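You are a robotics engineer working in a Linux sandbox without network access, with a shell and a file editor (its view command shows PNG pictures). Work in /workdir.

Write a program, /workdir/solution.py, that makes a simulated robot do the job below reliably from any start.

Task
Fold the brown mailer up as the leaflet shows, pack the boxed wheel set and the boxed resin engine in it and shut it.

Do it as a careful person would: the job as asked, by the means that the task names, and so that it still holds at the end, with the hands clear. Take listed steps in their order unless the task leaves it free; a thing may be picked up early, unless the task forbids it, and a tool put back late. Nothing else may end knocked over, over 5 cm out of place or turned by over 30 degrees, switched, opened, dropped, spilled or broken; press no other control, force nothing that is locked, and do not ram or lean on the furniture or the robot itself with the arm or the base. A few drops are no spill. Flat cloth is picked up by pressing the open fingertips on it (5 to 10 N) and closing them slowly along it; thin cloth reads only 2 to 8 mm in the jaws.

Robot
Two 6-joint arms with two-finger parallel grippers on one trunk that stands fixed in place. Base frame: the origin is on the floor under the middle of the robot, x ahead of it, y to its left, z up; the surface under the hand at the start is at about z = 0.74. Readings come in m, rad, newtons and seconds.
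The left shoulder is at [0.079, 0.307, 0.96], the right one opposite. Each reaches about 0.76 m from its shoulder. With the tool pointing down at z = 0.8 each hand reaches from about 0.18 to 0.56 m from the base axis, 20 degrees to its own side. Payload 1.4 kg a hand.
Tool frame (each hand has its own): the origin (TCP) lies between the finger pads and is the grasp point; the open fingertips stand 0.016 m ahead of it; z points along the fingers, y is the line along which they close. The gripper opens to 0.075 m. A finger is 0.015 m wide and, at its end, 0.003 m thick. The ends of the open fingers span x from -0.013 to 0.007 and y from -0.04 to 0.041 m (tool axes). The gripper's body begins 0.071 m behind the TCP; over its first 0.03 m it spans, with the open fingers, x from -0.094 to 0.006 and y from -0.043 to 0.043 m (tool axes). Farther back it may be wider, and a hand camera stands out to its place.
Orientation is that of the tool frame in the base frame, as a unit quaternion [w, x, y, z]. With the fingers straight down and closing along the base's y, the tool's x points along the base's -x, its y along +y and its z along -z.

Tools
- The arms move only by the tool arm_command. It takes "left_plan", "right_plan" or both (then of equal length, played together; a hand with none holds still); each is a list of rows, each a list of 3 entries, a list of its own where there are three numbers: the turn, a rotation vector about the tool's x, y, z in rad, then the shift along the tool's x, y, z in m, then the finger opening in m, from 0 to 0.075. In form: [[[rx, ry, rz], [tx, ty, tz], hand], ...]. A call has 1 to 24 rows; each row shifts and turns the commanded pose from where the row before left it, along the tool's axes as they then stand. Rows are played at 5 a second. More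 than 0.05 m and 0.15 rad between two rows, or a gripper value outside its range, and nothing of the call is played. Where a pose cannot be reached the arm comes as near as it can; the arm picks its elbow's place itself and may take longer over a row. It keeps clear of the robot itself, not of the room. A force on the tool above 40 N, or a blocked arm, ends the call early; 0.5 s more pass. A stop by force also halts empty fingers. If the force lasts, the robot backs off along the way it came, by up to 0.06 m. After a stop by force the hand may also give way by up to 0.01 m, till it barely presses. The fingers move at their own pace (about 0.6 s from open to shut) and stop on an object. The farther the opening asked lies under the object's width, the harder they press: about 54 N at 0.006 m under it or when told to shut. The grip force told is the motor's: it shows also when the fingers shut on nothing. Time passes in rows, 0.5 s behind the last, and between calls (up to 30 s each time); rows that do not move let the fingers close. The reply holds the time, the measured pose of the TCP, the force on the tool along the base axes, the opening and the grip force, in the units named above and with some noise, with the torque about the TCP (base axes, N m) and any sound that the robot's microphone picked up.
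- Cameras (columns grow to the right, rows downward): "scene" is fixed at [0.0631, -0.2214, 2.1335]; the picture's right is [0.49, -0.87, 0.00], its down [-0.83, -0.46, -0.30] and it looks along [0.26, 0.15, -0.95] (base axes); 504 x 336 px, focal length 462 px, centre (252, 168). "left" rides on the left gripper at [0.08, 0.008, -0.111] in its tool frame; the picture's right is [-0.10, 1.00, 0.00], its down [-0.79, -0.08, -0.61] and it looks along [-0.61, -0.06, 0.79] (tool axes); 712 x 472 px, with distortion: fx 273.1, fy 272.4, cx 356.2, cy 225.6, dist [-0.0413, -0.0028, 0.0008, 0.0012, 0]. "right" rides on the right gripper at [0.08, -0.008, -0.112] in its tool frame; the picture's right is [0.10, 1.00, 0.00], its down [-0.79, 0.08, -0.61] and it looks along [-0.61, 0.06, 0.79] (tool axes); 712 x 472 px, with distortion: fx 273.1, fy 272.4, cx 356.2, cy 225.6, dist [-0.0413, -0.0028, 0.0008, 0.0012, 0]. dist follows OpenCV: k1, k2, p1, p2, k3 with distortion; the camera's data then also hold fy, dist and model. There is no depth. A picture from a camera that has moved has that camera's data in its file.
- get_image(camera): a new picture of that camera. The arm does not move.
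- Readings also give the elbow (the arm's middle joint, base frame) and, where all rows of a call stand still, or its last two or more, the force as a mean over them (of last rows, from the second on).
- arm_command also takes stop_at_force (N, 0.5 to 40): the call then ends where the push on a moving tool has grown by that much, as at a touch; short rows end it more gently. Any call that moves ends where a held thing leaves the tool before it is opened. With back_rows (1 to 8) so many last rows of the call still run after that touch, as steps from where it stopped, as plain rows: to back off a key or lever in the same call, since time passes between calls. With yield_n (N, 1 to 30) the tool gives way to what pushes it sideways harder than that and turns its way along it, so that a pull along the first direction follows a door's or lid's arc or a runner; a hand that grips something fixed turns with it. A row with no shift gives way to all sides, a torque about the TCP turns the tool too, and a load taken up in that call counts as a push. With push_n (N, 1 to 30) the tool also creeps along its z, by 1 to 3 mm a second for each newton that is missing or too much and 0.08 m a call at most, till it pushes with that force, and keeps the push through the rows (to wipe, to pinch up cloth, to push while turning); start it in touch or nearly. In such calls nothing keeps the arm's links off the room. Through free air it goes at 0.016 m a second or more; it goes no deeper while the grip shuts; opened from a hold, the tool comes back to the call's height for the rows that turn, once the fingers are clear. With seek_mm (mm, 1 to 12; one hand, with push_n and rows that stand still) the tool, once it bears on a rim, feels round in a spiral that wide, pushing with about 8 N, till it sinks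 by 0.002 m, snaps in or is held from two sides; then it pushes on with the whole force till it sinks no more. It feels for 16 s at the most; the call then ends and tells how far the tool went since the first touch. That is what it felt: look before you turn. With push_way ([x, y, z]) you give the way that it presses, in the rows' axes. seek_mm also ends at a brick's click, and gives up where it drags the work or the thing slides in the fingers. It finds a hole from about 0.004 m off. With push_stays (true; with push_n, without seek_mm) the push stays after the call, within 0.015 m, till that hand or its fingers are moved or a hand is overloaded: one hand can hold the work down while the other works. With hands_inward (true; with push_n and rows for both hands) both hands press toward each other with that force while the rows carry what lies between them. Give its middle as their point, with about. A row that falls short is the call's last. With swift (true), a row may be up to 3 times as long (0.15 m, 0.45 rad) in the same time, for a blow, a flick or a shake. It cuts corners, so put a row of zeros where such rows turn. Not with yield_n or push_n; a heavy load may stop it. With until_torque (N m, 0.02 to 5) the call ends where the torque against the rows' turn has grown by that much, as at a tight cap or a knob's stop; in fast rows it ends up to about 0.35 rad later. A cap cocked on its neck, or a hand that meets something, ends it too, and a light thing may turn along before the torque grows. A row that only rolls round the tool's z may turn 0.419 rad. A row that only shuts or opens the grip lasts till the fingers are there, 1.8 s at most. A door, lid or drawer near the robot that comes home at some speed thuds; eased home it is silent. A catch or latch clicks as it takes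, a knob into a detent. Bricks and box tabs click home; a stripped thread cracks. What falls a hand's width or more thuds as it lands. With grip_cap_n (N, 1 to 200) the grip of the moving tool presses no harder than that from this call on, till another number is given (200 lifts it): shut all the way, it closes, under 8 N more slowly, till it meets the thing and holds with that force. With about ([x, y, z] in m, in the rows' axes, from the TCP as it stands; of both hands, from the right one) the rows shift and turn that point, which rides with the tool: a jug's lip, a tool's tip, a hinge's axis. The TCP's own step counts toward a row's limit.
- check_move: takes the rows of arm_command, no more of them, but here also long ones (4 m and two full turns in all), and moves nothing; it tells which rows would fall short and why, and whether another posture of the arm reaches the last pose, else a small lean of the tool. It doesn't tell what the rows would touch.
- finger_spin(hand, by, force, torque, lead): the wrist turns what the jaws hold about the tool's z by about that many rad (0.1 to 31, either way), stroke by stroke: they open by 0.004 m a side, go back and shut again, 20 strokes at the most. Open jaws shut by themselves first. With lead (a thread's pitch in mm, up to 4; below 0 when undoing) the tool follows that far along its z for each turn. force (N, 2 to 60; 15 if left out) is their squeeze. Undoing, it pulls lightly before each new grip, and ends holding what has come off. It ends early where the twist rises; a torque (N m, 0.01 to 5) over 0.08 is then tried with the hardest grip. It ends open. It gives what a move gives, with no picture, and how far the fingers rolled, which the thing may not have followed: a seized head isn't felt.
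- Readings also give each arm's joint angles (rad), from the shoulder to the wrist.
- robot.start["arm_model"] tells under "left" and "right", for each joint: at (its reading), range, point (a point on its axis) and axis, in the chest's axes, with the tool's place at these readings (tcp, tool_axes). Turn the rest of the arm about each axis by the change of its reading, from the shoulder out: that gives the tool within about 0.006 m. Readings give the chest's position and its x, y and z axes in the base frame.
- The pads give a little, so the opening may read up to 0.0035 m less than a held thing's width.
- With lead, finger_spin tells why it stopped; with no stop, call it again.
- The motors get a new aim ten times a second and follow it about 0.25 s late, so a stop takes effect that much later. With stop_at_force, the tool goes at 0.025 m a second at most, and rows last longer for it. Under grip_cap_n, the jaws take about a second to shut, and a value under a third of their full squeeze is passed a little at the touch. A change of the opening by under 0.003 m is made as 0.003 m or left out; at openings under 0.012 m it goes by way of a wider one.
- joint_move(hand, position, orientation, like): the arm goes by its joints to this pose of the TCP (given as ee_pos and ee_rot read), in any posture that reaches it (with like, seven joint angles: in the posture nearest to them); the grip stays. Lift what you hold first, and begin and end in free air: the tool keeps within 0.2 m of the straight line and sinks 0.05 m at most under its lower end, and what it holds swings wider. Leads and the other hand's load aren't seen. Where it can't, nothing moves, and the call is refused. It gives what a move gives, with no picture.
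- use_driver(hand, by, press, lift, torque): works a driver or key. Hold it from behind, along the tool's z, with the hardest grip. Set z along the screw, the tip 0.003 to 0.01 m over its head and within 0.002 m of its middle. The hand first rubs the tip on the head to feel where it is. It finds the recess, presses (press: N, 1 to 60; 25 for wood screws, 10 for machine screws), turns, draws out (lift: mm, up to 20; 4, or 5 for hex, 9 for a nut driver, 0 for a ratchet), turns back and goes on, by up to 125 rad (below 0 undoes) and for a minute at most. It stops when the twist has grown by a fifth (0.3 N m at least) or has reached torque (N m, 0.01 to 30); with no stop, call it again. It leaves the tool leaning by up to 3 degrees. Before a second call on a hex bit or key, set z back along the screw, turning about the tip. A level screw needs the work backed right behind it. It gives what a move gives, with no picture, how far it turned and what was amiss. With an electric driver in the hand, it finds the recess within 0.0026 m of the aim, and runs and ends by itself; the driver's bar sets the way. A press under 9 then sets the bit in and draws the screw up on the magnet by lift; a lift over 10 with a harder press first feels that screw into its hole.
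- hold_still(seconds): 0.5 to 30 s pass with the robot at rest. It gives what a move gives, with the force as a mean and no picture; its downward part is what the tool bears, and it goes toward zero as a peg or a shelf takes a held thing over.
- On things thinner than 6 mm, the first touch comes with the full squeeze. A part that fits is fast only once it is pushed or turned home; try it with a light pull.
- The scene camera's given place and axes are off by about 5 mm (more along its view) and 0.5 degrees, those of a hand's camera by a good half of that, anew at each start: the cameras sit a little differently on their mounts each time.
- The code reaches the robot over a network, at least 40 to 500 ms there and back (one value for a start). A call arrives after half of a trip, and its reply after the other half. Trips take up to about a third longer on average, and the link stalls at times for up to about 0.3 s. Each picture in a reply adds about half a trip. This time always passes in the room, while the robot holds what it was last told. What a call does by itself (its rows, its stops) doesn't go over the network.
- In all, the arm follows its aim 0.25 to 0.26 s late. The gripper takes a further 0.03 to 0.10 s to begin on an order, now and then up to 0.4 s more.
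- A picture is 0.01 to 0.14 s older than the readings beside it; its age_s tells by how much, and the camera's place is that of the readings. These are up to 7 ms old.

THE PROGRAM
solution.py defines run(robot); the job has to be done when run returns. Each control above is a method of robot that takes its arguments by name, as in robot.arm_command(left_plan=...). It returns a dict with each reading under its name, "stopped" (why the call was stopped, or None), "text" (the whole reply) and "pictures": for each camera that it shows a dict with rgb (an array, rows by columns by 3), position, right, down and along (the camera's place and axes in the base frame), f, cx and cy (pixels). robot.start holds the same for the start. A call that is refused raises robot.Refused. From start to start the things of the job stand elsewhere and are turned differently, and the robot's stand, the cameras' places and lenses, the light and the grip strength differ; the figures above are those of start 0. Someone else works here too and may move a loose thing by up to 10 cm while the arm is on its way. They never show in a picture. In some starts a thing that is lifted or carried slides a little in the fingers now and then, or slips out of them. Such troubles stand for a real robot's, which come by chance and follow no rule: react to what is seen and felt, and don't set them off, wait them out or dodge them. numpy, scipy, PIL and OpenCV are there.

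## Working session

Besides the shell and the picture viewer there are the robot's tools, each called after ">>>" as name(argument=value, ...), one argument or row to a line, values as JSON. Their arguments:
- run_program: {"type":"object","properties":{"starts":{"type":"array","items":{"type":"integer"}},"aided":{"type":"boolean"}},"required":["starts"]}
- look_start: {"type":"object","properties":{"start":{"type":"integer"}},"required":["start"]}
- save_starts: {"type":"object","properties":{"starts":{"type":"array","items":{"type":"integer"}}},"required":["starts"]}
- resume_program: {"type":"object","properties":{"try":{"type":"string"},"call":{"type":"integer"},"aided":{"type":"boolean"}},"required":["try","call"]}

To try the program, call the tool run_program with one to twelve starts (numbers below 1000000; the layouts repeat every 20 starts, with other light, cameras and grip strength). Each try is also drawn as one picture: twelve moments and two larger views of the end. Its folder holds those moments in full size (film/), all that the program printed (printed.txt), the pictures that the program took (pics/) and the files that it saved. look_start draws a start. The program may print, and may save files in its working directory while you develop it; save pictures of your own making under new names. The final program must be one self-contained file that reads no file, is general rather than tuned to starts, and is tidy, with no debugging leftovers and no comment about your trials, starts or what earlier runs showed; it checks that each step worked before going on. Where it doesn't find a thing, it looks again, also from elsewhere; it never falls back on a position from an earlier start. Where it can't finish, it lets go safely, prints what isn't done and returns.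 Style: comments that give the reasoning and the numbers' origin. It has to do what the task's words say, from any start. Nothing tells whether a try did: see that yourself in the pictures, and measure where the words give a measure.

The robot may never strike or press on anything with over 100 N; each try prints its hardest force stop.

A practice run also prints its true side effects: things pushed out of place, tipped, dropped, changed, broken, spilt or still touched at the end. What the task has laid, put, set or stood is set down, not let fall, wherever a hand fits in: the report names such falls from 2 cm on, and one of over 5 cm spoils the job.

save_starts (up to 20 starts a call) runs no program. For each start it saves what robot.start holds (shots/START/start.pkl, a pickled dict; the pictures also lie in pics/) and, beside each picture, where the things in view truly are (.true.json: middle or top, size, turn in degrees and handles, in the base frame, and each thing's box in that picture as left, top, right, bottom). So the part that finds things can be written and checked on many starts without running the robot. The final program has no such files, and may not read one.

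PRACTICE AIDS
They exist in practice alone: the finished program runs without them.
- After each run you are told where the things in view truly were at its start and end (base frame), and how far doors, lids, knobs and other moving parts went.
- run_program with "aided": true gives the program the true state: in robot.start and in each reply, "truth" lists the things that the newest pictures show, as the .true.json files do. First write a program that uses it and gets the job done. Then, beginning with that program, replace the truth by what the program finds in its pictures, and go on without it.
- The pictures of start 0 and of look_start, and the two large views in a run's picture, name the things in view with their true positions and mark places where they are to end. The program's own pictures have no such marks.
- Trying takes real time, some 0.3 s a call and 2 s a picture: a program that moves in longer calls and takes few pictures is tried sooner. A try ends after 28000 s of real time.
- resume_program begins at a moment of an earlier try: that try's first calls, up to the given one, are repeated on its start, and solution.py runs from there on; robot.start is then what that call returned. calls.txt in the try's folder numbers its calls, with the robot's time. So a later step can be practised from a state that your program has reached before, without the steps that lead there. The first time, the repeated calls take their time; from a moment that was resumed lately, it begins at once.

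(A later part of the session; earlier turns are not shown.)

>>> run_program(
  starts=[40,41,42,44,45,46,48,54],
  aided=true,
)

```text
start 40: the program ran to its end; ended at 1289 s after 584 calls; force stops 0; side effects: none; picture: runs/095_start40/film.png
truly, at the start (base frame, m): brown mailer middle [0.381, -0.106, 0.741], turned -63.0 degrees; boxed wheel set middle [0.546, 0.172, 0.749], turned 159.0 degrees; brown mailer inside top [0.385, -0.104, 0.743], turned -63.0 degrees; boxed resin engine middle [0.514, -0.368, 0.749], turned 169.0 degrees; folded blue t-shirt middle [0.56, 0.553, 0.771], turned -89.0 degrees; folded blue t-shirt middle [0.563, 0.557, 0.75], turned -91.0 degrees; brown mailer right front ear middle [0.356, -0.248, 0.741], turned to -0.0 degrees (shut 90.0, open 0.0); brown mailer left inner wall middle [0.294, 0.067, 0.741], turned to 0.0 degrees (shut 90.0, open 0.0); brown mailer right inner wall middle [0.469, -0.279, 0.741], turned to 0.0 degrees (shut 90.0, open 0.0); brown mailer right wall top middle [0.454, -0.248, 0.741], turned to 0.0 degrees (shut 90.0, open 0.0); brown mailer left wall top middle [0.309, 0.037, 0.741], turned to 0.0 degrees (shut 90.0, open 0.0)
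truly, at the end (base frame, m): brown mailer middle [0.435, -0.005, 0.741], turned -90.0 degrees; boxed wheel set middle [0.443, 0.034, 0.752], turned -180.0 degrees; boxed resin engine middle [0.436, -0.043, 0.752], turned -179.0 degrees; brown mailer right lid wing middle [0.431, -0.086, 0.817], turned to 92.1 degrees (shut 90.0, open 0.0); brown mailer left lid wing middle [0.432, 0.076, 0.817], turned to 92.7 degrees (shut 90.0, open 0.0); brown mailer right wall top middle [0.435, -0.095, 0.804], turned to 93.2 degrees (shut 90.0, open 0.0); brown mailer left wall top middle [0.435, 0.085, 0.804], turned to 92.0 degrees (shut 90.0, open 0.0); brown mailer tuck flap middle [0.376, -0.005, 0.854], turned to 64.1 degrees (shut 90.0, open 0.0); brown mailer right outer wall middle [0.435, -0.099, 0.773], turned to 89.6 degrees (shut 90.0, open 0.0); brown mailer left outer wall middle [0.435, 0.088, 0.773], turned to 89.6 degrees (shut 90.0, open 0.0); brown mailer right inner wall middle [0.435, -0.092, 0.773], turned to 86.1 degrees (shut 90.0, open 0.0); brown mailer left inner wall middle [0.435, 0.081, 0.773], turned to 87.3 degrees (shut 90.0, open 0.0); brown mailer lid middle [0.445, -0.005, 0.836], turned to 53.7 degrees (shut 90.0, open 0.0); brown mailer front wall middle [0.379, -0.005, 0.773], turned to 90.9 degrees (shut 90.0, open 0.0); mailer leaflet middle [0.776, -0.216, 0.873], turned -86.0 degrees; folded blue t-shirt middle [0.56, 0.553, 0.771], turned -89.0 degrees
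truly, parts that move: brown mailer right front ear turns from 90 (shut) to 0 (open) degrees: -0 at the start, -6.4 to 147.8 on the way, 89.5 at the end; brown mailer left inner wall turns from 90 (shut) to 0 (open) degrees: 0 at the start, 0 to 132.9 on the way, 87.3 at the end; brown mailer right inner wall turns from 90 (shut) to 0 (open) degrees: 0 at the start, -0.1 to 139.8 on the way, 86.1 at the end; brown mailer right wall top turns from 90 (shut) to 0 (open) degrees: 0 at the start, -1.4 to 94.9 on the way, 93.2 at the end; brown mailer left wall top turns from 90 (shut) to 0 (open) degrees: 0 at the start, -1.4 to 93 on the way, 92 at the end; brown mailer front wall turns from 90 (shut) to 0 (open) degrees: 0 at the start, 0 to 138 on the way, 90.9 at the end; brown mailer right outer wall turns from 90 (shut) to 0 (open) degrees: -0 at the start, -0.4 to 109.8 on the way, 89.6 at the end; brown mailer left front ear turns from 90 (shut) to 0 (open) degrees: -0 at the start, -6.4 to 115.5 on the way, 89.5 at the end
EXC

start 41: the program ran to its end; ended at 1231 s after 606 calls; force stops 0; side effects: none; picture: runs/095_start41/film.png
truly, at the start (base frame, m): brown mailer middle [0.407, -0.007, 0.741], turned -82.0 degrees; boxed wheel set middle [0.63, 0.296, 0.749], turned 58.0 degrees; brown mailer inside top [0.411, -0.006, 0.743], turned -82.0 degrees; boxed resin engine middle [0.651, -0.251, 0.749], turned -89.0 degrees; brown mailer left inner wall middle [0.381, 0.186, 0.741], turned to 0.0 degrees (shut 90.0, open 0.0); brown mailer right inner wall middle [0.434, -0.199, 0.741], turned to 0.0 degrees (shut 90.0, open 0.0); brown mailer right front ear middle [0.337, -0.132, 0.741], turned to -0.0 degrees (shut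 90.0, open 0.0); brown mailer right wall top middle [0.429, -0.165, 0.741], turned to 0.0 degrees (shut 90.0, open 0.0); brown mailer left wall top middle [0.385, 0.152, 0.741], turned to 0.0 degrees (shut 90.0, open 0.0); brown mailer right outer wall middle [0.424, -0.13, 0.741], turned to -0.0 degrees (shut 90.0, open 0.0); brown mailer left outer wall middle [0.39, 0.117, 0.741], turned to -0.0 degrees (shut 90.0, open 0.0); brown mailer left front ear middle [0.306, 0.095, 0.741], turned to -0.0 degrees (shut 90.0, open 0.0)
truly, at the end (base frame, m): brown mailer middle [0.434, -0.001, 0.741], turned -86.0 degrees; boxed wheel set middle [0.427, 0.036, 0.752], turned 3.0 degrees; boxed resin engine middle [0.433, -0.039, 0.752], turned 4.0 degrees; brown mailer left lid wing middle [0.425, 0.079, 0.817], turned to 94.9 degrees (shut 90.0, open 0.0); brown mailer right lid wing middle [0.436, -0.081, 0.817], turned to 93.6 degrees (shut 90.0, open 0.0); brown mailer left wall top middle [0.428, 0.089, 0.804], turned to 93.3 degrees (shut 90.0, open 0.0); brown mailer right wall top middle [0.44, -0.091, 0.804], turned to 92.6 degrees (shut 90.0, open 0.0); brown mailer tuck flap middle [0.375, -0.005, 0.854], turned to 64.2 degrees (shut 90.0, open 0.0); brown mailer left outer wall middle [0.427, 0.092, 0.773], turned to 89.6 degrees (shut 90.0, open 0.0); brown mailer right outer wall middle [0.441, -0.094, 0.773], turned to 89.6 degrees (shut 90.0, open 0.0); brown mailer left inner wall middle [0.428, 0.085, 0.773], turned to 86.1 degrees (shut 90.0, open 0.0); brown mailer right inner wall middle [0.44, -0.087, 0.773], turned to 86.7 degrees (shut 90.0, open 0.0); brown mailer lid middle [0.444, 0.0, 0.836], turned to 53.7 degrees (shut 90.0, open 0.0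); brown mailer front wall middle [0.378, -0.005, 0.773], turned to 91.0 degrees (shut 90.0, open 0.0)
truly, parts that move: brown mailer left inner wall turns from 90 (shut) to 0 (open) degrees: 0 at the start, 0 to 130.9 on the way, 86.1 at the end; brown mailer right inner wall turns from 90 (shut) to 0 (open) degrees: 0 at the start, 0 to 139 on the way, 86.7 at the end; brown mailer right front ear turns from 90 (shut) to 0 (open) degrees: -0 at the start, -3.6 to 147.3 on the way, 89.5 at the end; brown mailer right wall top turns from 90 (shut) to 0 (open) degrees: 0 at the start, -1.5 to 94 on the way, 92.6 at the end; brown mailer left wall top turns from 90 (shut) to 0 (open) degrees: 0 at the start, -1.2 to 94.9 on the way, 93.3 at the end; brown mailer right outer wall turns from 90 (shut) to 0 (open) degrees: -0 at the start, -2 to 109.7 on the way, 89.6 at the end; brown mailer left outer wall turns from 90 (shut) to 0 (open) degrees: -0 at the start, -0.1 to 93.3 on the way, 89.6 at the end; brown mailer left front ear turns from 90 (shut) to 0 (open) degrees: -0 at the start, -3.6 to 116.1 on the way, 89.5 at the end
EXC

start 42: the program ran to its end; ended at 1506 s after 625 calls; force stops 0; side effects: none; picture: runs/095_start42/film.png
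truly, at the start (base frame, m): brown mailer middle [0.264, -0.011, 0.741], turned -114.0 degrees; boxed wheel set middle [0.441, 0.213, 0.749], turned 124.0 degrees; brown mailer inside top [0.267, -0.012, 0.743], turned -114.0 degrees; boxed resin engine middle [0.524, -0.29, 0.749], turned 24.0 degrees; brown mailer left inner wall middle [0.343, 0.167, 0.741], turned to 0.0 degrees (shut 90.0, open 0.0); brown mailer left wall top middle [0.329, 0.135, 0.741], turned to 0.0 degrees (shut 90.0, open 0.0); brown mailer left outer wall middle [0.315, 0.103, 0.741], turned to -0.0 degrees (shut 90.0, open 0.0); brown mailer left back ear middle [0.39, 0.059, 0.741], turned to 0.0 degrees (shut 90.0, open 0.0); brown mailer left front ear middle [0.231, 0.13, 0.741], turned to -0.0 degrees (shut 90.0, open 0.0); brown mailer left lid wing middle [0.466, 0.014, 0.741], turned to 0.0 degrees (shut 90.0, open 0.0); brown mailer back wall middle [0.344, -0.047, 0.741], turned to -0.0 degrees (shut 90.0, open 0.0); brown mailer front wall middle [0.184, 0.025, 0.741], turned to 0.0 degrees (shut 90.0, open 0.0); brown mailer lid middle [0.423, -0.082, 0.741], turned to -0.0 degrees (shut 90.0, open 0.0); brown mailer tuck flap middle [0.498, -0.116, 0.741], turned to -0.0 degrees (shut 90.0, open 0.0); brown mailer right back ear middle [0.296, -0.151, 0.741], turned to 0.0 degrees (shut 90.0, open 0.0); brown mailer right inner wall middle [0.184, -0.188, 0.741], turned to 0.0 degrees (shut 90.0, open 0.0)
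truly, at the end (base frame, m): brown mailer middle [0.428, 0.003, 0.741], turned -90.0 degrees; boxed wheel set middle [0.429, 0.041, 0.752], turned -180.0 degrees; boxed resin engine middle [0.428, -0.033, 0.752], turned 1.0 degrees; brown mailer left lid wing middle [0.424, 0.083, 0.817], turned to 94.4 degrees (shut 90.0, open 0.0); brown mailer right lid wing middle [0.425, -0.078, 0.817], turned to 92.9 degrees (shut 90.0, open 0.0); brown mailer left wall top middle [0.427, 0.093, 0.805], turned to 88.2 degrees (shut 90.0, open 0.0); brown mailer right wall top middle [0.429, -0.087, 0.804], turned to 91.6 degrees (shut 90.0, open 0.0); brown mailer tuck flap middle [0.369, 0.002, 0.854], turned to 65.0 degrees (shut 90.0, open 0.0); brown mailer left outer wall middle [0.427, 0.096, 0.773], turned to 89.6 degrees (shut 90.0, open 0.0); brown mailer right outer wall middle [0.429, -0.091, 0.773], turned to 89.6 degrees (shut 90.0, open 0.0); brown mailer left inner wall middle [0.427, 0.089, 0.774], turned to 91.1 degrees (shut 90.0, open 0.0); brown mailer right inner wall middle [0.429, -0.084, 0.773], turned to 87.8 degrees (shut 90.0, open 0.0); brown mailer lid middle [0.438, 0.003, 0.836], turned to 53.6 degrees (shut 90.0, open 0.0); brown mailer front wall middle [0.372, 0.002, 0.773], turned to 91.0 degrees (shut 90.0, open 0.0); mailer leaflet middle [0.728, -0.074, 0.873], turned -88.0 degrees
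truly, parts that move: brown mailer left inner wall turns from 90 (shut) to 0 (open) degrees: 0 at the start, 0 to 132 on the way, 91.1 at the end; brown mailer left wall top turns from 90 (shut) to 0 (open) degrees: 0 at the start, -1.4 to 88.7 on the way, 88.2 at the end; brown mailer left outer wall turns from 90 (shut) to 0 (open) degrees: -0 at the start, -0.1 to 93.3 on the way, 89.6 at the end; brown mailer left back ear turns from 90 (shut) to 0 (open) degrees: 0 at the start, -9.4 to 115 on the way, 89.5 at the end; brown mailer left front ear turns from 90 (shut) to 0 (open) degrees: -0 at the start, -4.7 to 115.7 on the way, 89.5 at the end; brown mailer left lid wing turns from 90 (shut) to 0 (open) degrees: 0 at the start, -25.6 to 166.3 on the way, 94.4 at the end; brown mailer back wall turns from 90 (shut) to 0 (open) degrees: -0 at the start, -0 to 92.2 on the way, 91.2 at the end; brown mailer front wall turns from 90 (shut) to 0 (open) degrees: 0 at the start, 0 to 137.1 on the way, 91 at the end
EXC

start 44: the program ran to its end; ended at 1314 s after 611 calls; force stops 0; side effects: none; picture: runs/095_start44/film.png
truly, at the start (base frame, m): brown mailer middle [0.276, -0.104, 0.741], turned -72.0 degrees; boxed wheel set middle [0.413, 0.161, 0.749], turned -80.0 degrees; brown mailer inside top [0.28, -0.103, 0.743], turned -72.0 degrees; boxed resin engine middle [0.447, -0.366, 0.749], turned -110.0 degrees; brown mailer left outer wall middle [0.238, 0.015, 0.741], turned to -0.0 degrees (shut 90.0, open 0.0); brown mailer left wall top middle [0.228, 0.048, 0.741], turned to 0.0 degrees (shut 90.0, open 0.0); brown mailer left back ear middle [0.324, 0.031, 0.741], turned to 0.0 degrees (shut 90.0, open 0.0); brown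 mailer left inner wall middle [0.218, 0.081, 0.741], turned to 0.0 degrees (shut 90.0, open 0.0); brown mailer left front ear middle [0.159, -0.021, 0.741], turned to -0.0 degrees (shut 90.0, open 0.0); brown mailer left lid wing middle [0.411, 0.049, 0.741], turned to 0.0 degrees (shut 90.0, open 0.0); brown mailer back wall middle [0.36, -0.078, 0.741], turned to -0.0 degrees (shut 90.0, open 0.0); brown mailer front wall middle [0.193, -0.131, 0.741], turned to 0.0 degrees (shut 90.0, open 0.0); brown mailer lid middle [0.443, -0.052, 0.741], turned to -0.0 degrees (shut 90.0, open 0.0); brown mailer tuck flap middle [0.521, -0.027, 0.741], turned to -0.0 degrees (shut 90.0, open 0.0); brown mailer right back ear middle [0.394, -0.188, 0.741], turned to 0.0 degrees (shut 90.0, open 0.0); brown mailer right outer wall middle [0.314, -0.224, 0.741], turned to -0.0 degrees (shut 90.0, open 0.0)
truly, at the end (base frame, m): brown mailer middle [0.463, 0.002, 0.741], turned -91.0 degrees; boxed wheel set middle [0.46, 0.042, 0.752], turned 1.0 degrees; boxed resin engine middle [0.469, -0.031, 0.752], turned 180.0 degrees; brown mailer right lid wing middle [0.459, -0.079, 0.817], turned to 92.6 degrees (shut 90.0, open 0.0); brown mailer left lid wing middle [0.461, 0.082, 0.817], turned to 94.3 degrees (shut 90.0, open 0.0); brown mailer right wall top middle [0.462, -0.089, 0.805], turned to 88.8 degrees (shut 90.0, open 0.0); brown mailer left wall top middle [0.464, 0.092, 0.804], turned to 93.4 degrees (shut 90.0, open 0.0); brown mailer tuck flap middle [0.404, 0.002, 0.854], turned to 63.0 degrees (shut 90.0, open 0.0); brown mailer left outer wall middle [0.464, 0.095, 0.773], turned to 89.6 degrees (shut 90.0, open 0.0); brown mailer right outer wall middle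 [0.462, -0.092, 0.773], turned to 89.6 degrees (shut 90.0, open 0.0); brown mailer right inner wall middle [0.462, -0.085, 0.774], turned to 90.5 degrees (shut 90.0, open 0.0); brown mailer left inner wall middle [0.464, 0.088, 0.773], turned to 85.9 degrees (shut 90.0, open 0.0); brown mailer lid middle [0.473, 0.002, 0.836], turned to 53.7 degrees (shut 90.0, open 0.0); brown mailer front wall middle [0.407, 0.002, 0.773], turned to 91.0 degrees (shut 90.0, open 0.0); mailer leaflet middle [0.676, -0.129, 0.873], turned -86.0 degrees; folded blue t-shirt middle [0.46, 0.553, 0.771], turned -89.0 degrees
truly, parts that move: brown mailer left outer wall turns from 90 (shut) to 0 (open) degrees: -0 at the start, -10.3 to 94.4 on the way, 89.6 at the end; brown mailer left wall top turns from 90 (shut) to 0 (open) degrees: 0 at the start, -1.5 to 94.9 on the way, 93.4 at the end; brown mailer left back ear turns from 90 (shut) to 0 (open) degrees: 0 at the start, -9.2 to 115.5 on the way, 89.5 at the end; brown mailer left inner wall turns from 90 (shut) to 0 (open) degrees: 0 at the start, 0 to 132.1 on the way, 85.9 at the end; brown mailer left front ear turns from 90 (shut) to 0 (open) degrees: -0 at the start, -4 to 115.8 on the way, 89.5 at the end; brown mailer left lid wing turns from 90 (shut) to 0 (open) degrees: 0 at the start, -24.9 to 165.2 on the way, 94.3 at the end; brown mailer back wall turns from 90 (shut) to 0 (open) degrees: -0 at the start, -0 to 108.1 on the way, 91.2 at the end; brown mailer front wall turns from 90 (shut) to 0 (open) degrees: 0 at the start, 0 to 136.7 on the way, 91 at the end
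EXC

start 45: the program ran to its end; ended at 1306 s after 603 calls; force stops 0; side effects: none; picture: runs/095_start45/film.png
truly, at the start (base frame, m): brown mailer middle [0.344, -0.164, 0.741], turned -91.0 degrees; boxed wheel set middle [0.575, 0.11, 0.749], turned 26.0 degrees; brown mailer inside top [0.348, -0.164, 0.743], turned -91.0 degrees; boxed resin engine middle [0.493, -0.431, 0.749], turned 103.0 degrees; brown mailer right inner wall middle [0.341, -0.358, 0.741], turned to 0.0 degrees (shut 90.0, open 0.0); brown mailer right wall top middle [0.341, -0.324, 0.741], turned to 0.0 degrees (shut 90.0, open 0.0); folded blue t-shirt middle [0.56, 0.553, 0.771], turned -89.0 degrees; brown mailer right front ear middle [0.255, -0.278, 0.741], turned to -0.0 degrees (shut 90.0, open 0.0); folded blue t-shirt middle [0.563, 0.557, 0.75], turned -91.0 degrees; brown mailer right outer wall middle [0.342, -0.289, 0.741], turned to -0.0 degrees (shut 90.0, open 0.0); brown mailer left inner wall middle [0.346, 0.03, 0.741], turned to 0.0 degrees (shut 90.0, open 0.0); brown mailer right back ear middle [0.429, -0.28, 0.741], turned to 0.0 degrees (shut 90.0, open 0.0); brown mailer left wall top middle [0.346, -0.004, 0.741], turned to 0.0 degrees (shut 90.0, open 0.0); brown mailer front wall middle [0.256, -0.163, 0.741], turned to 0.0 degrees (shut 90.0, open 0.0)
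truly, at the end (base frame, m): brown mailer middle [0.438, -0.007, 0.741], turned -94.0 degrees; boxed wheel set middle [0.443, 0.035, 0.752], turned -5.0 degrees; boxed resin engine middle [0.435, -0.043, 0.752], turned 178.0 degrees; brown mailer right lid wing middle [0.429, -0.087, 0.817], turned to 93.6 degrees (shut 90.0, open 0.0); brown mailer left lid wing middle [0.44, 0.074, 0.817], turned to 94.2 degrees (shut 90.0, open 0.0); brown mailer right wall top middle [0.431, -0.097, 0.805], turned to 90.1 degrees (shut 90.0, open 0.0); brown mailer left wall top middle [0.444, 0.083, 0.805], turned to 80.1 degrees (shut 90.0, open 0.0); brown mailer tuck flap middle [0.379, -0.003, 0.853], turned to 65.5 degrees (shut 90.0, open 0.0); brown mailer right outer wall middle [0.431, -0.1, 0.773], turned to 89.6 degrees (shut 90.0, open 0.0); brown mailer left outer wall middle [0.445, 0.086, 0.773], turned to 89.7 degrees (shut 90.0, open 0.0); brown mailer right inner wall middle [0.432, -0.093, 0.774], turned to 89.2 degrees (shut 90.0, open 0.0); brown mailer left inner wall middle [0.444, 0.079, 0.775], turned to 99.1 degrees (shut 90.0, open 0.0); brown mailer lid middle [0.448, -0.008, 0.836], turned to 53.7 degrees (shut 90.0, open 0.0); brown mailer front wall middle [0.382, -0.003, 0.773], turned to 91.0 degrees (shut 90.0, open 0.0); mailer leaflet middle [0.772, -0.217, 0.873], turned -89.0 degrees; folded blue t-shirt middle [0.56, 0.553, 0.771], turned -89.0 degrees
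truly, parts that move: brown mailer right inner wall turns from 90 (shut) to 0 (open) degrees: 0 at the start, 0 to 136.8 on the way, 89.2 at the end; brown mailer right wall top turns from 90 (shut) to 0 (open) degrees: 0 at the start, -1.3 to 91.5 on the way, 90.1 at the end; brown mailer right front ear turns from 90 (shut) to 0 (open) degrees: -0 at the start, -5 to 144 on the way, 89.5 at the end; brown mailer right outer wall turns from 90 (shut) to 0 (open) degrees: -0 at the start, -0.2 to 108.5 on the way, 89.6 at the end; brown mailer left inner wall turns from 90 (shut) to 0 (open) degrees: 0 at the start, 0 to 132.8 on the way, 99.1 at the end; brown mailer right back ear turns from 90 (shut) to 0 (open) degrees: 0 at the start, -4.6 to 140.2 on the way, 89.5 at the end; brown mailer left wall top turns from 90 (shut) to 0 (open) degrees: 0 at the start, -1.5 to 81.4 on the way, 80.1 at the end; brown mailer front wall turns from 90 (shut) to 0 (open) degrees: 0 at the start, 0 to 137.3 on the way, 91 at the end
EXC

start 46: the program ran to its end; ended at 1373 s after 610 calls; force stops 0; side effects: none; picture: runs/095_start46/film.png
truly, at the start (base frame, m): brown mailer middle [0.309, 0.083, 0.741], turned -71.0 degrees; boxed wheel set middle [0.522, 0.329, 0.749], turned -111.0 degrees; brown mailer inside top [0.312, 0.084, 0.743], turned -71.0 degrees; boxed resin engine middle [0.491, -0.198, 0.749], turned -38.0 degrees; brown mailer left inner wall middle [0.247, 0.267, 0.741], turned to 0.0 degrees (shut 90.0, open 0.0); brown mailer left wall top middle [0.258, 0.235, 0.741], turned to 0.0 degrees (shut 90.0, open 0.0); brown mailer right inner wall middle [0.37, -0.101, 0.741], turned to 0.0 degrees (shut 90.0, open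 0.0); brown mailer left outer wall middle [0.269, 0.202, 0.741], turned to -0.0 degrees (shut 90.0, open 0.0); brown mailer left back ear middle [0.354, 0.22, 0.741], turned to 0.0 degrees (shut 90.0, open 0.0); folded blue t-shirt middle [0.51, 0.703, 0.771], turned -89.0 degrees; brown mailer right wall top middle [0.359, -0.068, 0.741], turned to 0.0 degrees (shut 90.0, open 0.0); brown mailer right front ear middle [0.263, -0.053, 0.741], turned to -0.0 degrees (shut 90.0, open 0.0); brown mailer left lid wing middle [0.441, 0.238, 0.741], turned to 0.0 degrees (shut 90.0, open 0.0); folded blue t-shirt middle [0.513, 0.707, 0.75], turned -91.0 degrees; brown mailer left front ear middle [0.19, 0.165, 0.741], turned to -0.0 degrees (shut 90.0, open 0.0); brown mailer right outer wall middle [0.348, -0.035, 0.741], turned to -0.0 degrees (shut 90.0, open 0.0)
truly, at the end (base frame, m): brown mailer middle [0.426, 0.006, 0.741], turned -88.0 degrees; boxed wheel set middle [0.424, 0.043, 0.752], turned -178.0 degrees; boxed resin engine middle [0.427, -0.034, 0.752], turned 4.0 degrees; brown mailer left lid wing middle [0.419, 0.086, 0.817], turned to 94.0 degrees (shut 90.0, open 0.0); brown mailer right lid wing middle [0.426, -0.075, 0.817], turned to 93.5 degrees (shut 90.0, open 0.0); brown mailer left wall top middle [0.422, 0.096, 0.805], turned to 87.0 degrees (shut 90.0, open 0.0); brown mailer right wall top middle [0.429, -0.084, 0.804], turned to 93.2 degrees (shut 90.0, open 0.0); brown mailer tuck flap middle [0.366, 0.003, 0.854], turned to 62.7 degrees (shut 90.0, open 0.0); brown mailer left outer wall middle [0.422, 0.099, 0.773], turned to 89.6 degrees (shut 90.0, open 0.0); brown mailer left inner wall middle [0.422, 0.092, 0.774], turned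 to 92.4 degrees (shut 90.0, open 0.0); brown mailer right outer wall middle [0.43, -0.088, 0.773], turned to 89.6 degrees (shut 90.0, open 0.0); brown mailer right inner wall middle [0.429, -0.081, 0.773], turned to 86.1 degrees (shut 90.0, open 0.0); brown mailer lid middle [0.436, 0.006, 0.836], turned to 53.8 degrees (shut 90.0, open 0.0); brown mailer front wall middle [0.37, 0.004, 0.773], turned to 91.0 degrees (shut 90.0, open 0.0); mailer leaflet middle [0.723, -0.024, 0.873], turned -85.0 degrees
truly, parts that move: brown mailer left inner wall turns from 90 (shut) to 0 (open) degrees: 0 at the start, 0 to 132.6 on the way, 92.4 at the end; brown mailer left wall top turns from 90 (shut) to 0 (open) degrees: 0 at the start, -1.5 to 87.3 on the way, 87 at the end; brown mailer right inner wall turns from 90 (shut) to 0 (open) degrees: 0 at the start, 0 to 139.8 on the way, 86.1 at the end; brown mailer left outer wall turns from 90 (shut) to 0 (open) degrees: -0 at the start, -0.1 to 93.6 on the way, 89.6 at the end; brown mailer left back ear turns from 90 (shut) to 0 (open) degrees: 0 at the start, -9.7 to 119.8 on the way, 89.5 at the end; brown mailer right wall top turns from 90 (shut) to 0 (open) degrees: 0 at the start, -1.3 to 94.9 on the way, 93.2 at the end; brown mailer right front ear turns from 90 (shut) to 0 (open) degrees: -0 at the start, -3.7 to 147.4 on the way, 89.5 at the end; brown mailer left lid wing turns from 90 (shut) to 0 (open) degrees: 0 at the start, -25.7 to 165.7 on the way, 94 at the end
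EXC

start 48: the program ran to its end; ended at 1173 s after 564 calls; force stops 0; side effects: none; picture: runs/095_start48/film.png
truly, at the start (base frame, m): brown mailer middle [0.254, -0.043, 0.741], turned -76.0 degrees; boxed wheel set middle [0.387, 0.225, 0.749], turned 115.0 degrees; brown mailer inside top [0.258, -0.042, 0.743], turned -76.0 degrees; boxed resin engine middle [0.441, -0.203, 0.749], turned -78.0 degrees; brown mailer left back ear middle [0.309, 0.09, 0.741], turned to 0.0 degrees (shut 90.0, open 0.0); brown mailer left lid wing middle [0.397, 0.103, 0.741], turned to 0.0 degrees (shut 90.0, open 0.0); brown mailer left outer wall middle [0.223, 0.078, 0.741], turned to -0.0 degrees (shut 90.0, open 0.0); brown mailer left wall top middle [0.214, 0.112, 0.741], turned to 0.0 degrees (shut 90.0, open 0.0); brown mailer left inner wall middle [0.206, 0.145, 0.741], turned to 0.0 degrees (shut 90.0, open 0.0); brown mailer right outer wall middle [0.286, -0.164, 0.741], turned to -0.0 degrees (shut 90.0, open 0.0); brown mailer right wall top middle [0.294, -0.198, 0.741], turned to 0.0 degrees (shut 90.0, open 0.0); brown mailer back wall middle [0.34, -0.021, 0.741], turned to -0.0 degrees (shut 90.0, open 0.0); brown mailer right inner wall middle [0.303, -0.231, 0.741], turned to 0.0 degrees (shut 90.0, open 0.0); brown mailer right back ear middle [0.367, -0.133, 0.741], turned to 0.0 degrees (shut 90.0, open 0.0); brown mailer lid middle [0.423, 0.001, 0.741], turned to -0.0 degrees (shut 90.0, open 0.0); brown mailer right front ear middle [0.199, -0.176, 0.741], turned to -0.0 degrees (shut 90.0, open 0.0)
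truly, at the end (base frame, m): brown mailer right wall top middle [0.393, -0.102, 0.804], turned to 93.2 degrees (shut 90.0, open 0.0); brown mailer right outer wall middle [0.393, -0.105, 0.773], turned to 89.6 degrees (shut 90.0, open 0.0); folded blue t-shirt middle [0.46, 0.703, 0.771], turned -89.0 degrees; brown mailer right inner wall middle [0.393, -0.098, 0.773], turned to 86.1 degrees (shut 90.0, open 0.0); brown mailer left wall top middle [0.395, 0.078, 0.804], turned to 93.4 degrees (shut 90.0, open 0.0); folded blue t-shirt middle [0.463, 0.707, 0.75], turned -91.0 degrees; brown mailer left outer wall middle [0.395, 0.082, 0.773], turned to 89.6 degrees (shut 90.0, open 0.0); brown mailer left inner wall middle [0.395, 0.075, 0.773], turned to 85.9 degrees (shut 90.0, open 0.0); brown mailer left lid wing middle [0.395, 0.069, 0.779], turned to 93.8 degrees (shut 90.0, open 0.0); brown mailer lid middle [0.394, -0.012, 0.802], turned to 91.2 degrees (shut 90.0, open 0.0); brown mailer front wall middle [0.337, -0.011, 0.773], turned to 89.2 degrees (shut 90.0, open 0.0)
truly, parts that move: brown mailer left back ear turns from 90 (shut) to 0 (open) degrees: 0 at the start, -10 to 115.2 on the way, 89.5 at the end; brown mailer left lid wing turns from 90 (shut) to 0 (open) degrees: 0 at the start, -25.2 to 164.5 on the way, 93.8 at the end; brown mailer left outer wall turns from 90 (shut) to 0 (open) degrees: -0 at the start, -0.1 to 93.6 on the way, 89.6 at the end; brown mailer left wall top turns from 90 (shut) to 0 (open) degrees: 0 at the start, -1.5 to 94.9 on the way, 93.4 at the end; brown mailer left inner wall turns from 90 (shut) to 0 (open) degrees: 0 at the start, 0 to 133.3 on the way, 85.9 at the end; brown mailer right outer wall turns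 from 90 (shut) to 0 (open) degrees: -0 at the start, -2.4 to 110.6 on the way, 89.6 at the end; brown mailer right wall top turns from 90 (shut) to 0 (open) degrees: 0 at the start, -1.4 to 94.8 on the way, 93.2 at the end; brown mailer back wall turns from 90 (shut) to 0 (open) degrees: -0 at the start, -0.2 to 101.3 on the way, 91.2 at the end

start 54: the program ran to its end; ended at 1397 s after 613 calls; force stops 0; side effects: none; picture: runs/095_start54/film.png
truly, at the start (base frame, m): brown mailer middle [0.253, -0.026, 0.741], turned -116.0 degrees; boxed wheel set middle [0.446, 0.226, 0.749], turned -135.0 degrees; brown mailer inside top [0.256, -0.028, 0.743], turned -116.0 degrees; boxed resin engine middle [0.469, -0.28, 0.749], turned -44.0 degrees; brown mailer left inner wall middle [0.339, 0.148, 0.741], turned to 0.0 degrees (shut 90.0, open 0.0); brown mailer right lid wing middle [0.363, -0.198, 0.741], turned to 0.0 degrees (shut 90.0, open 0.0); brown mailer left wall top middle [0.323, 0.117, 0.741], turned to 0.0 degrees (shut 90.0, open 0.0); brown mailer left outer wall middle [0.308, 0.086, 0.741], turned to -0.0 degrees (shut 90.0, open 0.0); brown mailer right back ear middle [0.279, -0.168, 0.741], turned to 0.0 degrees (shut 90.0, open 0.0); brown mailer left back ear middle [0.381, 0.038, 0.741], turned to 0.0 degrees (shut 90.0, open 0.0); brown mailer lid middle [0.409, -0.104, 0.741], turned to -0.0 degrees (shut 90.0, open 0.0); brown mailer left front ear middle [0.226, 0.115, 0.741], turned to -0.0 degrees (shut 90.0, open 0.0); brown mailer tuck flap middle [0.483, -0.14, 0.741], turned to -0.0 degrees (shut 90.0, open 0.0); brown mailer back wall middle [0.332, -0.065, 0.741], turned to -0.0 degrees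 (shut 90.0, open 0.0); brown mailer right outer wall middle [0.197, -0.138, 0.741], turned to -0.0 degrees (shut 90.0, open 0.0); brown mailer right wall top middle [0.182, -0.17, 0.741], turned to 0.0 degrees (shut 90.0, open 0.0)
truly, at the end (base frame, m): brown mailer middle [0.458, -0.002, 0.741], turned -86.0 degrees; boxed wheel set middle [0.463, 0.035, 0.752], turned -180.0 degrees; boxed resin engine middle [0.459, -0.04, 0.752], turned 5.0 degrees; brown mailer left lid wing middle [0.449, 0.078, 0.817], turned to 94.4 degrees (shut 90.0, open 0.0); brown mailer right lid wing middle [0.46, -0.083, 0.817], turned to 93.1 degrees (shut 90.0, open 0.0); brown mailer left wall top middle [0.452, 0.088, 0.804], turned to 92.8 degrees (shut 90.0, open 0.0); brown mailer right wall top middle [0.464, -0.092, 0.804], turned to 92.6 degrees (shut 90.0, open 0.0); brown mailer tuck flap middle [0.399, -0.006, 0.854], turned to 64.3 degrees (shut 90.0, open 0.0); brown mailer left outer wall middle [0.451, 0.091, 0.773], turned to 89.6 degrees (shut 90.0, open 0.0); brown mailer right outer wall middle [0.464, -0.096, 0.773], turned to 89.6 degrees (shut 90.0, open 0.0); brown mailer left inner wall middle [0.452, 0.084, 0.773], turned to 86.6 degrees (shut 90.0, open 0.0); brown mailer right inner wall middle [0.464, -0.088, 0.773], turned to 86.7 degrees (shut 90.0, open 0.0); brown mailer lid middle [0.468, -0.002, 0.836], turned to 53.7 degrees (shut 90.0, open 0.0); brown mailer front wall middle [0.402, -0.006, 0.773], turned to 90.9 degrees (shut 90.0, open 0.0); mailer leaflet middle [0.667, -0.039, 0.873], turned -90.0 degrees
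truly, parts that move: brown mailer left inner wall turns from 90 (shut) to 0 (open) degrees: 0 at the start, 0 to 132.2 on the way, 86.6 at the end; brown mailer right lid wing turns from 90 (shut) to 0 (open) degrees: 0 at the start, -1.5 to 165.7 on the way, 93.1 at the end; brown mailer left wall top turns from 90 (shut) to 0 (open) degrees: 0 at the start, -1.5 to 94.2 on the way, 92.8 at the end; brown mailer left outer wall turns from 90 (shut) to 0 (open) degrees: -0 at the start, -0.1 to 94.2 on the way, 89.6 at the end; brown mailer right back ear turns from 90 (shut) to 0 (open) degrees: 0 at the start, -4.6 to 148 on the way, 89.5 at the end; brown mailer left back ear turns from 90 (shut) to 0 (open) degrees: 0 at the start, -9.6 to 114.9 on the way, 89.5 at the end; brown mailer lid turns from 90 (shut) to 0 (open) degrees: -0 at the start, -13 to 86.4 on the way, 53.7 at the end; brown mailer left front ear turns from 90 (shut) to 0 (open) degrees: -0 at the start, -5.4 to 115.7 on the way, 89.5 at the end
EXC
```

```bash
cd /workdir; cat /tmp/top.txt | tail -8; tail -12 /tmp/move.txt; tail -12 /tmp/ok.txt; python3 dev/steps.py 095 | grep -E "==|\||!|shut lid" | cut -c1-210
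```

```text
  PID USER      PR  NI    VIRT    RES    SHR S  %CPU  %MEM     TIME+ COMMAND
  441 root      20   0   43160  26564   5492 S   4.9   0.7   5:24.52 python3.13
    1 root      10 -10   77216  22240  10032 S   0.0   0.5   3:30.06 process_a+
    2 root      20   0       0      0      0 S   0.0   0.0   0:00.02 kthreadd
    3 root      20   0       0      0      0 S   0.0   0.0   0:00.00 pool_work+
    4 root       0 -20       0      0      0 I   0.0   0.0   0:00.00 kworker/R+
    5 root       0 -20       0      0      0 I   0.0   0.0   0:00.00 kworker/R+
    6 root       0 -20       0      0      0 I   0.0   0.0   0:00.00 kworker/R+
94_23 24 bend right side in w386/384 s0.78 lw-10(t-11 e-12)
94_23 42 shut lid w500/497 s0.85 x-5(t369 e298)
94_31 22 bend right side in w297/340 s0.76 lfe+24(t66 e70)
94_31 24 roll left side ove w351/344 s0.75 lfe+13(t90 e98)
94_31 26 roll left side ove w195/380 s0.71 L+36(t-1 e-5)
94_33 6 raise back wall w353/356 s0.76 rw-11(t0 e0)
94_37 8 raise back wall w351/354 s0.76 lbe+9(t51 e60)
94_37 26 roll left side ove w349/306 s0.76 li-12(t179 e180)
8 bad of 95 t 3.04 support [0.69, 0.71, 0.77]
x-2.0/3.4 y-0.2/1.5 a-0.1/0.6 F+0.0/1.9 B+0.1/1.1 L-0.0/1.4 T+0.4/1.7 lfe+0.7/2.2 lbe+0.0/2.0 lo+0.1/1.0 lt+0.0/0.0 li+0.4/2.3 lw+0.9/5.0 rfe+0.6/3.6 rbe+0.5/2.4 ro+0.3/1.0 rt+0.0/0.0 ri+0.1/2.2 rw+0.3/2.9
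93_25 33 roll right side ov w262/271 s0.74 rfe-21(t113 e88) ri+48(t120 e180)
93_25 34 roll right side ov w400/461 s0.76 rfe+16(t88 e113)
93_27 21 bend right side in w369/338 s0.77 rbe-10(t82 e78)
93_27 22 roll left side ove w298/296 s0.76 x-5(t399 e398)
93_27 23 roll left side ove w360/348 s0.74 x-5(t400 e399)
93_27 25 roll left side ove w366/387 s0.74 lfe-11(t90 e90)
93_27 37 fold right wing in w580/575 s0.78 rw+9(t94 e91)
93_31 6 raise back wall w356/359 s0.75 rw-11(t0 e0)
93_31 18 fold right back ea w375/369 s0.78 rw-49(t56 e7)
93_31 23 roll left side ove w321/313 s0.75 lw-11(t-18 e-18)
26 bad of 350 t 0.95 support [0.69, 0.69, 0.76]
x-1.7/3.2 y-0.2/1.4 a-0.2/0.8 F+0.0/1.4 B+0.0/1.0 L-0.0/0.9 T+0.7/2.0 lfe+0.7/2.8 lbe+0.2/2.1 lo+0.2/1.2 lt+0.0/0.0 li+0.6/2.5 lw+0.9/2.4 rfe+0.2/3.0 rbe+0.6/2.1 ro+0.3/1.0 rt+0.0/0.0 ri+0.2/1.3 rw+0.2/2.1
== 095_start40
187 stand front up t=376: (372,0,1,0,0)F78|rbe-9
198 fold left front ear t=406: (372,0,1,0,0)lfe65|rbe-8
295 bend right side in t=652: (384,1,0,1,0)F62 B57 lbe62 rfe83 rbe80 ro60 ri27|rw-12
502 fold left wing in t=1127: (382,-5,0,1,0)lw93|rw+9
515 shut lid t=1157: (393,-5,0,1,0)L71 T85|rw+8 (393,-5,0,1,0)L52 T64|rw+18
538 shut lid t=1196: (408,-5,0,1,0)L70 T82|rw+17 (407,-5,0,1,0)L53 T63|rw+18
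554 shut lid t=1228: (422,-5,0,1,0)L72 T85|rw+19 (418,-5,0,0,0)L54 T64|lw+9 rw+22
569 shut lid t=1258: (436,-5,0,0,0)L71 T83|lw+9 rw+22 (435,-5,0,0,0)L54 T64|lw+10 rw+20 END ck, "left"'), ('step', 'raise Failure(what)')] Failure('shut the lid')
== 095_start41
199 stand front up t=362: (375,1,1,0,0)F76|x-5 rbe-9
210 fold left front ear t=390: (374,1,1,0,0)lfe65|rbe-8
288 raise right side t=560: (393,0,0,1,0)F68 B66 ro48|lw-16
302 raise left side t=596: (394,0,0,1,0)lbe66 lo48|lw-14
316 bend right side in t=631: (394,0,0,1,0)F61 B57 lbe62 rfe82 rbe79 ro60 ri28|lw-12
327 roll left side ears t=659: (395,-1,0,1,0)lfe95 lbe95 lo93 lt10 li51|lw-10 (395,-4,0,1,0)F83 lfe90 lbe91 ro53|lw-9 [lost 350] (397,-8,1,1,0)B90 lt57 li122 rbe86 ro45|lw-9 [click 368] (399,-7,0,2,0)F87 lt94 l
536 shut lid t=1111: (390,-4,0,4,0)L71 T90|rw+8 (389,-4,0,4,0)L52 T64|lw+12 rw+9
559 shut lid t=1146: (404,-2,0,4,0)L69 T80|lw+12 rw+11 (404,-3,0,4,0)L53 T64|lw+13 rw+8
575 shut lid t=1174: (419,-2,0,4,0)L69 T81|lw+13 rw+8 (418,-2,0,4,0)L54 T64|lw+13 rw+10
591 shut lid t=1203: (435,0,0,4,0)L73 T83|lw+13 rw+11 (434,-1,0,4,0)L54 T64|lw+12 rw+8 END ck, "left"'), ('step', 'raise Failure(what)')] Failure('shut the lid')
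== 095_start42
139 raise back t=296: (267,16,0,-8,0)B42|lw-9
337 roll left side ears t=811: (406,2,0,0,0)lfe96 lbe95 lo93 lt10 li53|lw-11 (408,-2,0,0,0)F84 lfe90 lbe91 ro51|lw-8 [lost 360] (409,-6,1,1,0)B90 lt58 li122 rbe87 ro46|lw-8 [click 377] (412,-5,0,2,0)F87 lt86 li
505 crease tuck flap t=1226: (379,2,0,1,0)T55|T+16
543 fold left wing in t=1325: (371,2,0,1,0)lw95|rw+8
556 shut lid t=1359: (383,3,0,1,0)L70 T88|rw+9 (382,2,0,1,0)L53 T65|lw+8 rw+10
579 shut lid t=1402: (399,3,0,1,0)L69 T84|lw+9 rw+12 (397,2,0,1,0)L54 T66|lw+11 rw+11
595 shut lid t=1437: (415,3,0,1,0)L72 T87|lw+11 rw+13 (413,3,0,1,0)L54 T67|lw+12 rw+12
610 shut lid t=1470: (430,3,0,1,0)L72 T86|lw+12 rw+34 (428,3,0,0,0)L54 T65|lw+13 rw+28 END ck, "left"'), ('step', 'raise Failure(what)')] Failure('shut the lid')
== 095_start44
200 stand front up t=387: (381,4,0,-1,0)F77|rbe-8
297 raise left side t=625: (411,4,0,1,0)lo48|lw-14
311 bend right side in t=662: (412,4,0,2,0)F61 B57 rfe81 rbe79 ro60 ri28|lw-12
529 fold left wing in t=1157: (398,3,0,1,0)lw94|rw+8
542 shut lid t=1187: (412,3,0,1,0)L70 T89|T+43 (410,3,0,0,0)L52 T63|rw+9
565 shut lid t=1226: (428,4,0,0,0)L68 T83|rw+10 (428,4,0,0,0)L53 T64|lw+10 rw+9
581 shut lid t=1256: (447,4,0,0,0)L73 T82|lw+10 rw+9 (445,3,0,-1,0)L54 T63|lw+11 rw+10
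596 shut lid t=1285: (464,2,0,0,0)L72 T82|lw+11 rw+10 (463,2,0,-1,0)L54 T63|lw+12 rw+11 END ck, "left"'), ('step', 'raise Failure(what)')] Failure('shut the lid')
== 095_start45
230 fold right front ear t=465: (375,2,1,-3,0)rfe65|rbe-9
327 roll left side ears t=705: (397,3,0,-2,0)lfe96 lbe95 lo93 lt11 li52 (397,-2,0,-2,0)F87 lfe90 lbe91 rfe84 ro53 (398,-7,1,-2,0)F83 B90 lt57 li122 rfe79 rbe86 ro45|li-23 [click 365] (399,-6,0,-1,0)F87 lt80 li9
520 fold left wing in t=1146: (382,-4,0,-3,0)lw94|rw+9
533 shut lid t=1176: (393,-4,0,-3,0)L72 T88|rw+10 (392,-4,0,-3,0)L52 T65|lw+23 rw+11
556 shut lid t=1214: (409,-5,0,-3,0)L69 T82|lw+24 rw+11 (407,-6,0,-3,0)L53 T65|lw+23 rw+12
572 shut lid t=1246: (424,-6,0,-4,0)L69 T84|lw+24 rw+12 (423,-6,0,-4,0)L54 T66|lw+22 rw+9
588 shut lid t=1276: (440,-7,0,-4,0)L72 T86|lw+23 rw+10 (438,-7,0,-4,0)L54 T66|lw+23 rw+11 END ck, "left"'), ('step', 'raise Failure(what)')] Failure('shut the lid')
== 095_start46
321 roll left side ears t=729: (392,1,0,0,0)lfe96 lbe96 lo93 lt10 li51 (392,-2,0,0,0)F86 lfe90 lbe91 ro54 [lost 344] (394,-7,2,1,1)B91 lt58 li122 rbe87 ro46|lfe+10 [click 360] (395,-6,0,1,0)F87 lt81 li99
367 roll right side ears t=833: (396,-5,1,1,0)rfe90 ro90 rt56 ri123 [click 387] (399,-7,0,0,0)rt94 ri86 (383,29,0,1,0)lt87 li92|s0.78 (383,29,0,1,0)
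490 crease tuck flap t=1114: (377,1,0,1,0)T54|T+10
528 fold left wing in t=1208: (369,1,0,2,0)lw94|rw+8
541 shut lid t=1238: (381,3,0,2,0)L72 T87 (381,2,0,2,0)L53 T63|rw+19
564 shut lid t=1278: (396,4,0,3,0)L70 T79|rw+19 (394,4,0,2,0)L54 T63|rw+18
580 shut lid t=1310: (410,5,0,3,0)L72 T82|rw+20 (407,5,0,2,0)L54 T63|rw+19
595 shut lid t=1341: (426,6,0,2,0)L74 T80|lw+14 rw+35 (426,6,0,2,0)L54 T63|lw+14 rw+26 END ck, "left"'), ('step', 'raise Failure(what)')] Failure('shut the lid')
== 095_start48
294 raise right side t=580: (389,-5,0,-1,0)F68 B67 rfe69 ro48|lw-9
308 raise left side t=616: (389,-5,0,-2,0)lo48|lw-17
322 bend right side in t=652: (390,-4,0,-2,0)F62 B57 rfe84 rbe82 ro60 ri27|lw-16
333 roll left side ears t=680: (391,-6,0,-1,0)lfe96 lbe96 lo93 lt10 li52|lw-15 (391,-9,0,-1,0)F86 lfe90 lbe91 ro56|lfe+9 lw-24 (390,-14,1,-1,0)B91 L-4 lt58 li121 rbe87 ro47|lw-24 [click 371] (393,-12,0,0,0)lt88
540 shut lid t=1133: (396,-12,0,0,0)L70 T104 (394,-12,0,-1,0)L91 T88
== 095_start54
93 raise an ear back t=165: [lost 98] (279,5,1,-3,0)lbe20|T+10
104 raise an ear back t=192: [lost 109] (280,3,1,-3,0)lbe38|T+10
115 raise an ear back t=218: (280,1,1,-3,0)lbe60|T+10
215 stand front up t=440: (373,7,0,-4,0)F78|rbe-8
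226 fold left front ear t=472: (373,7,1,-3,0)lfe66|rbe-8
240 fold right front ear t=510: (372,7,1,-4,0)rfe66|rbe-8
337 roll left side ears t=762: (396,6,0,0,0)lfe97 lbe96 lo94 lt11 li54 (397,4,0,0,0)F84 lfe90 lbe91 lo90 ro56|lfe+12 [lost 360] (397,-3,2,0,1)B91 lt59 li121 rfe81 ro47 [click 376] (397,-6,0,3,0)F87 lt80 li99
518 fold right wing in t=1195: (393,-5,0,3,0)rw93|rw+8
531 fold left wing in t=1225: (392,-6,0,3,0)lw95|rw+10
544 shut lid t=1261: (406,-4,0,4,0)L72 T88|rw+9 (406,-5,0,4,0)L52 T64|lw+12 rw+9
567 shut lid t=1302: (426,-4,0,4,0)L70 T81|lw+12 rw+9 (425,-4,0,4,0)L53 T64|lw+12 rw+9
583 shut lid t=1334: (443,-3,0,4,0)L73 T84|lw+13 rw+15 (441,-3,0,4,0)L54 T64|lw+13 rw+23
598 shut lid t=1366: (459,-1,0,4,0)L73 T84|lw+13 rw+25 (458,-2,0,4,0)L54 T64|lw+14 rw+28 END ck, "left"'), ('step', 'raise Failure(what)')] Failure('shut the lid')
```

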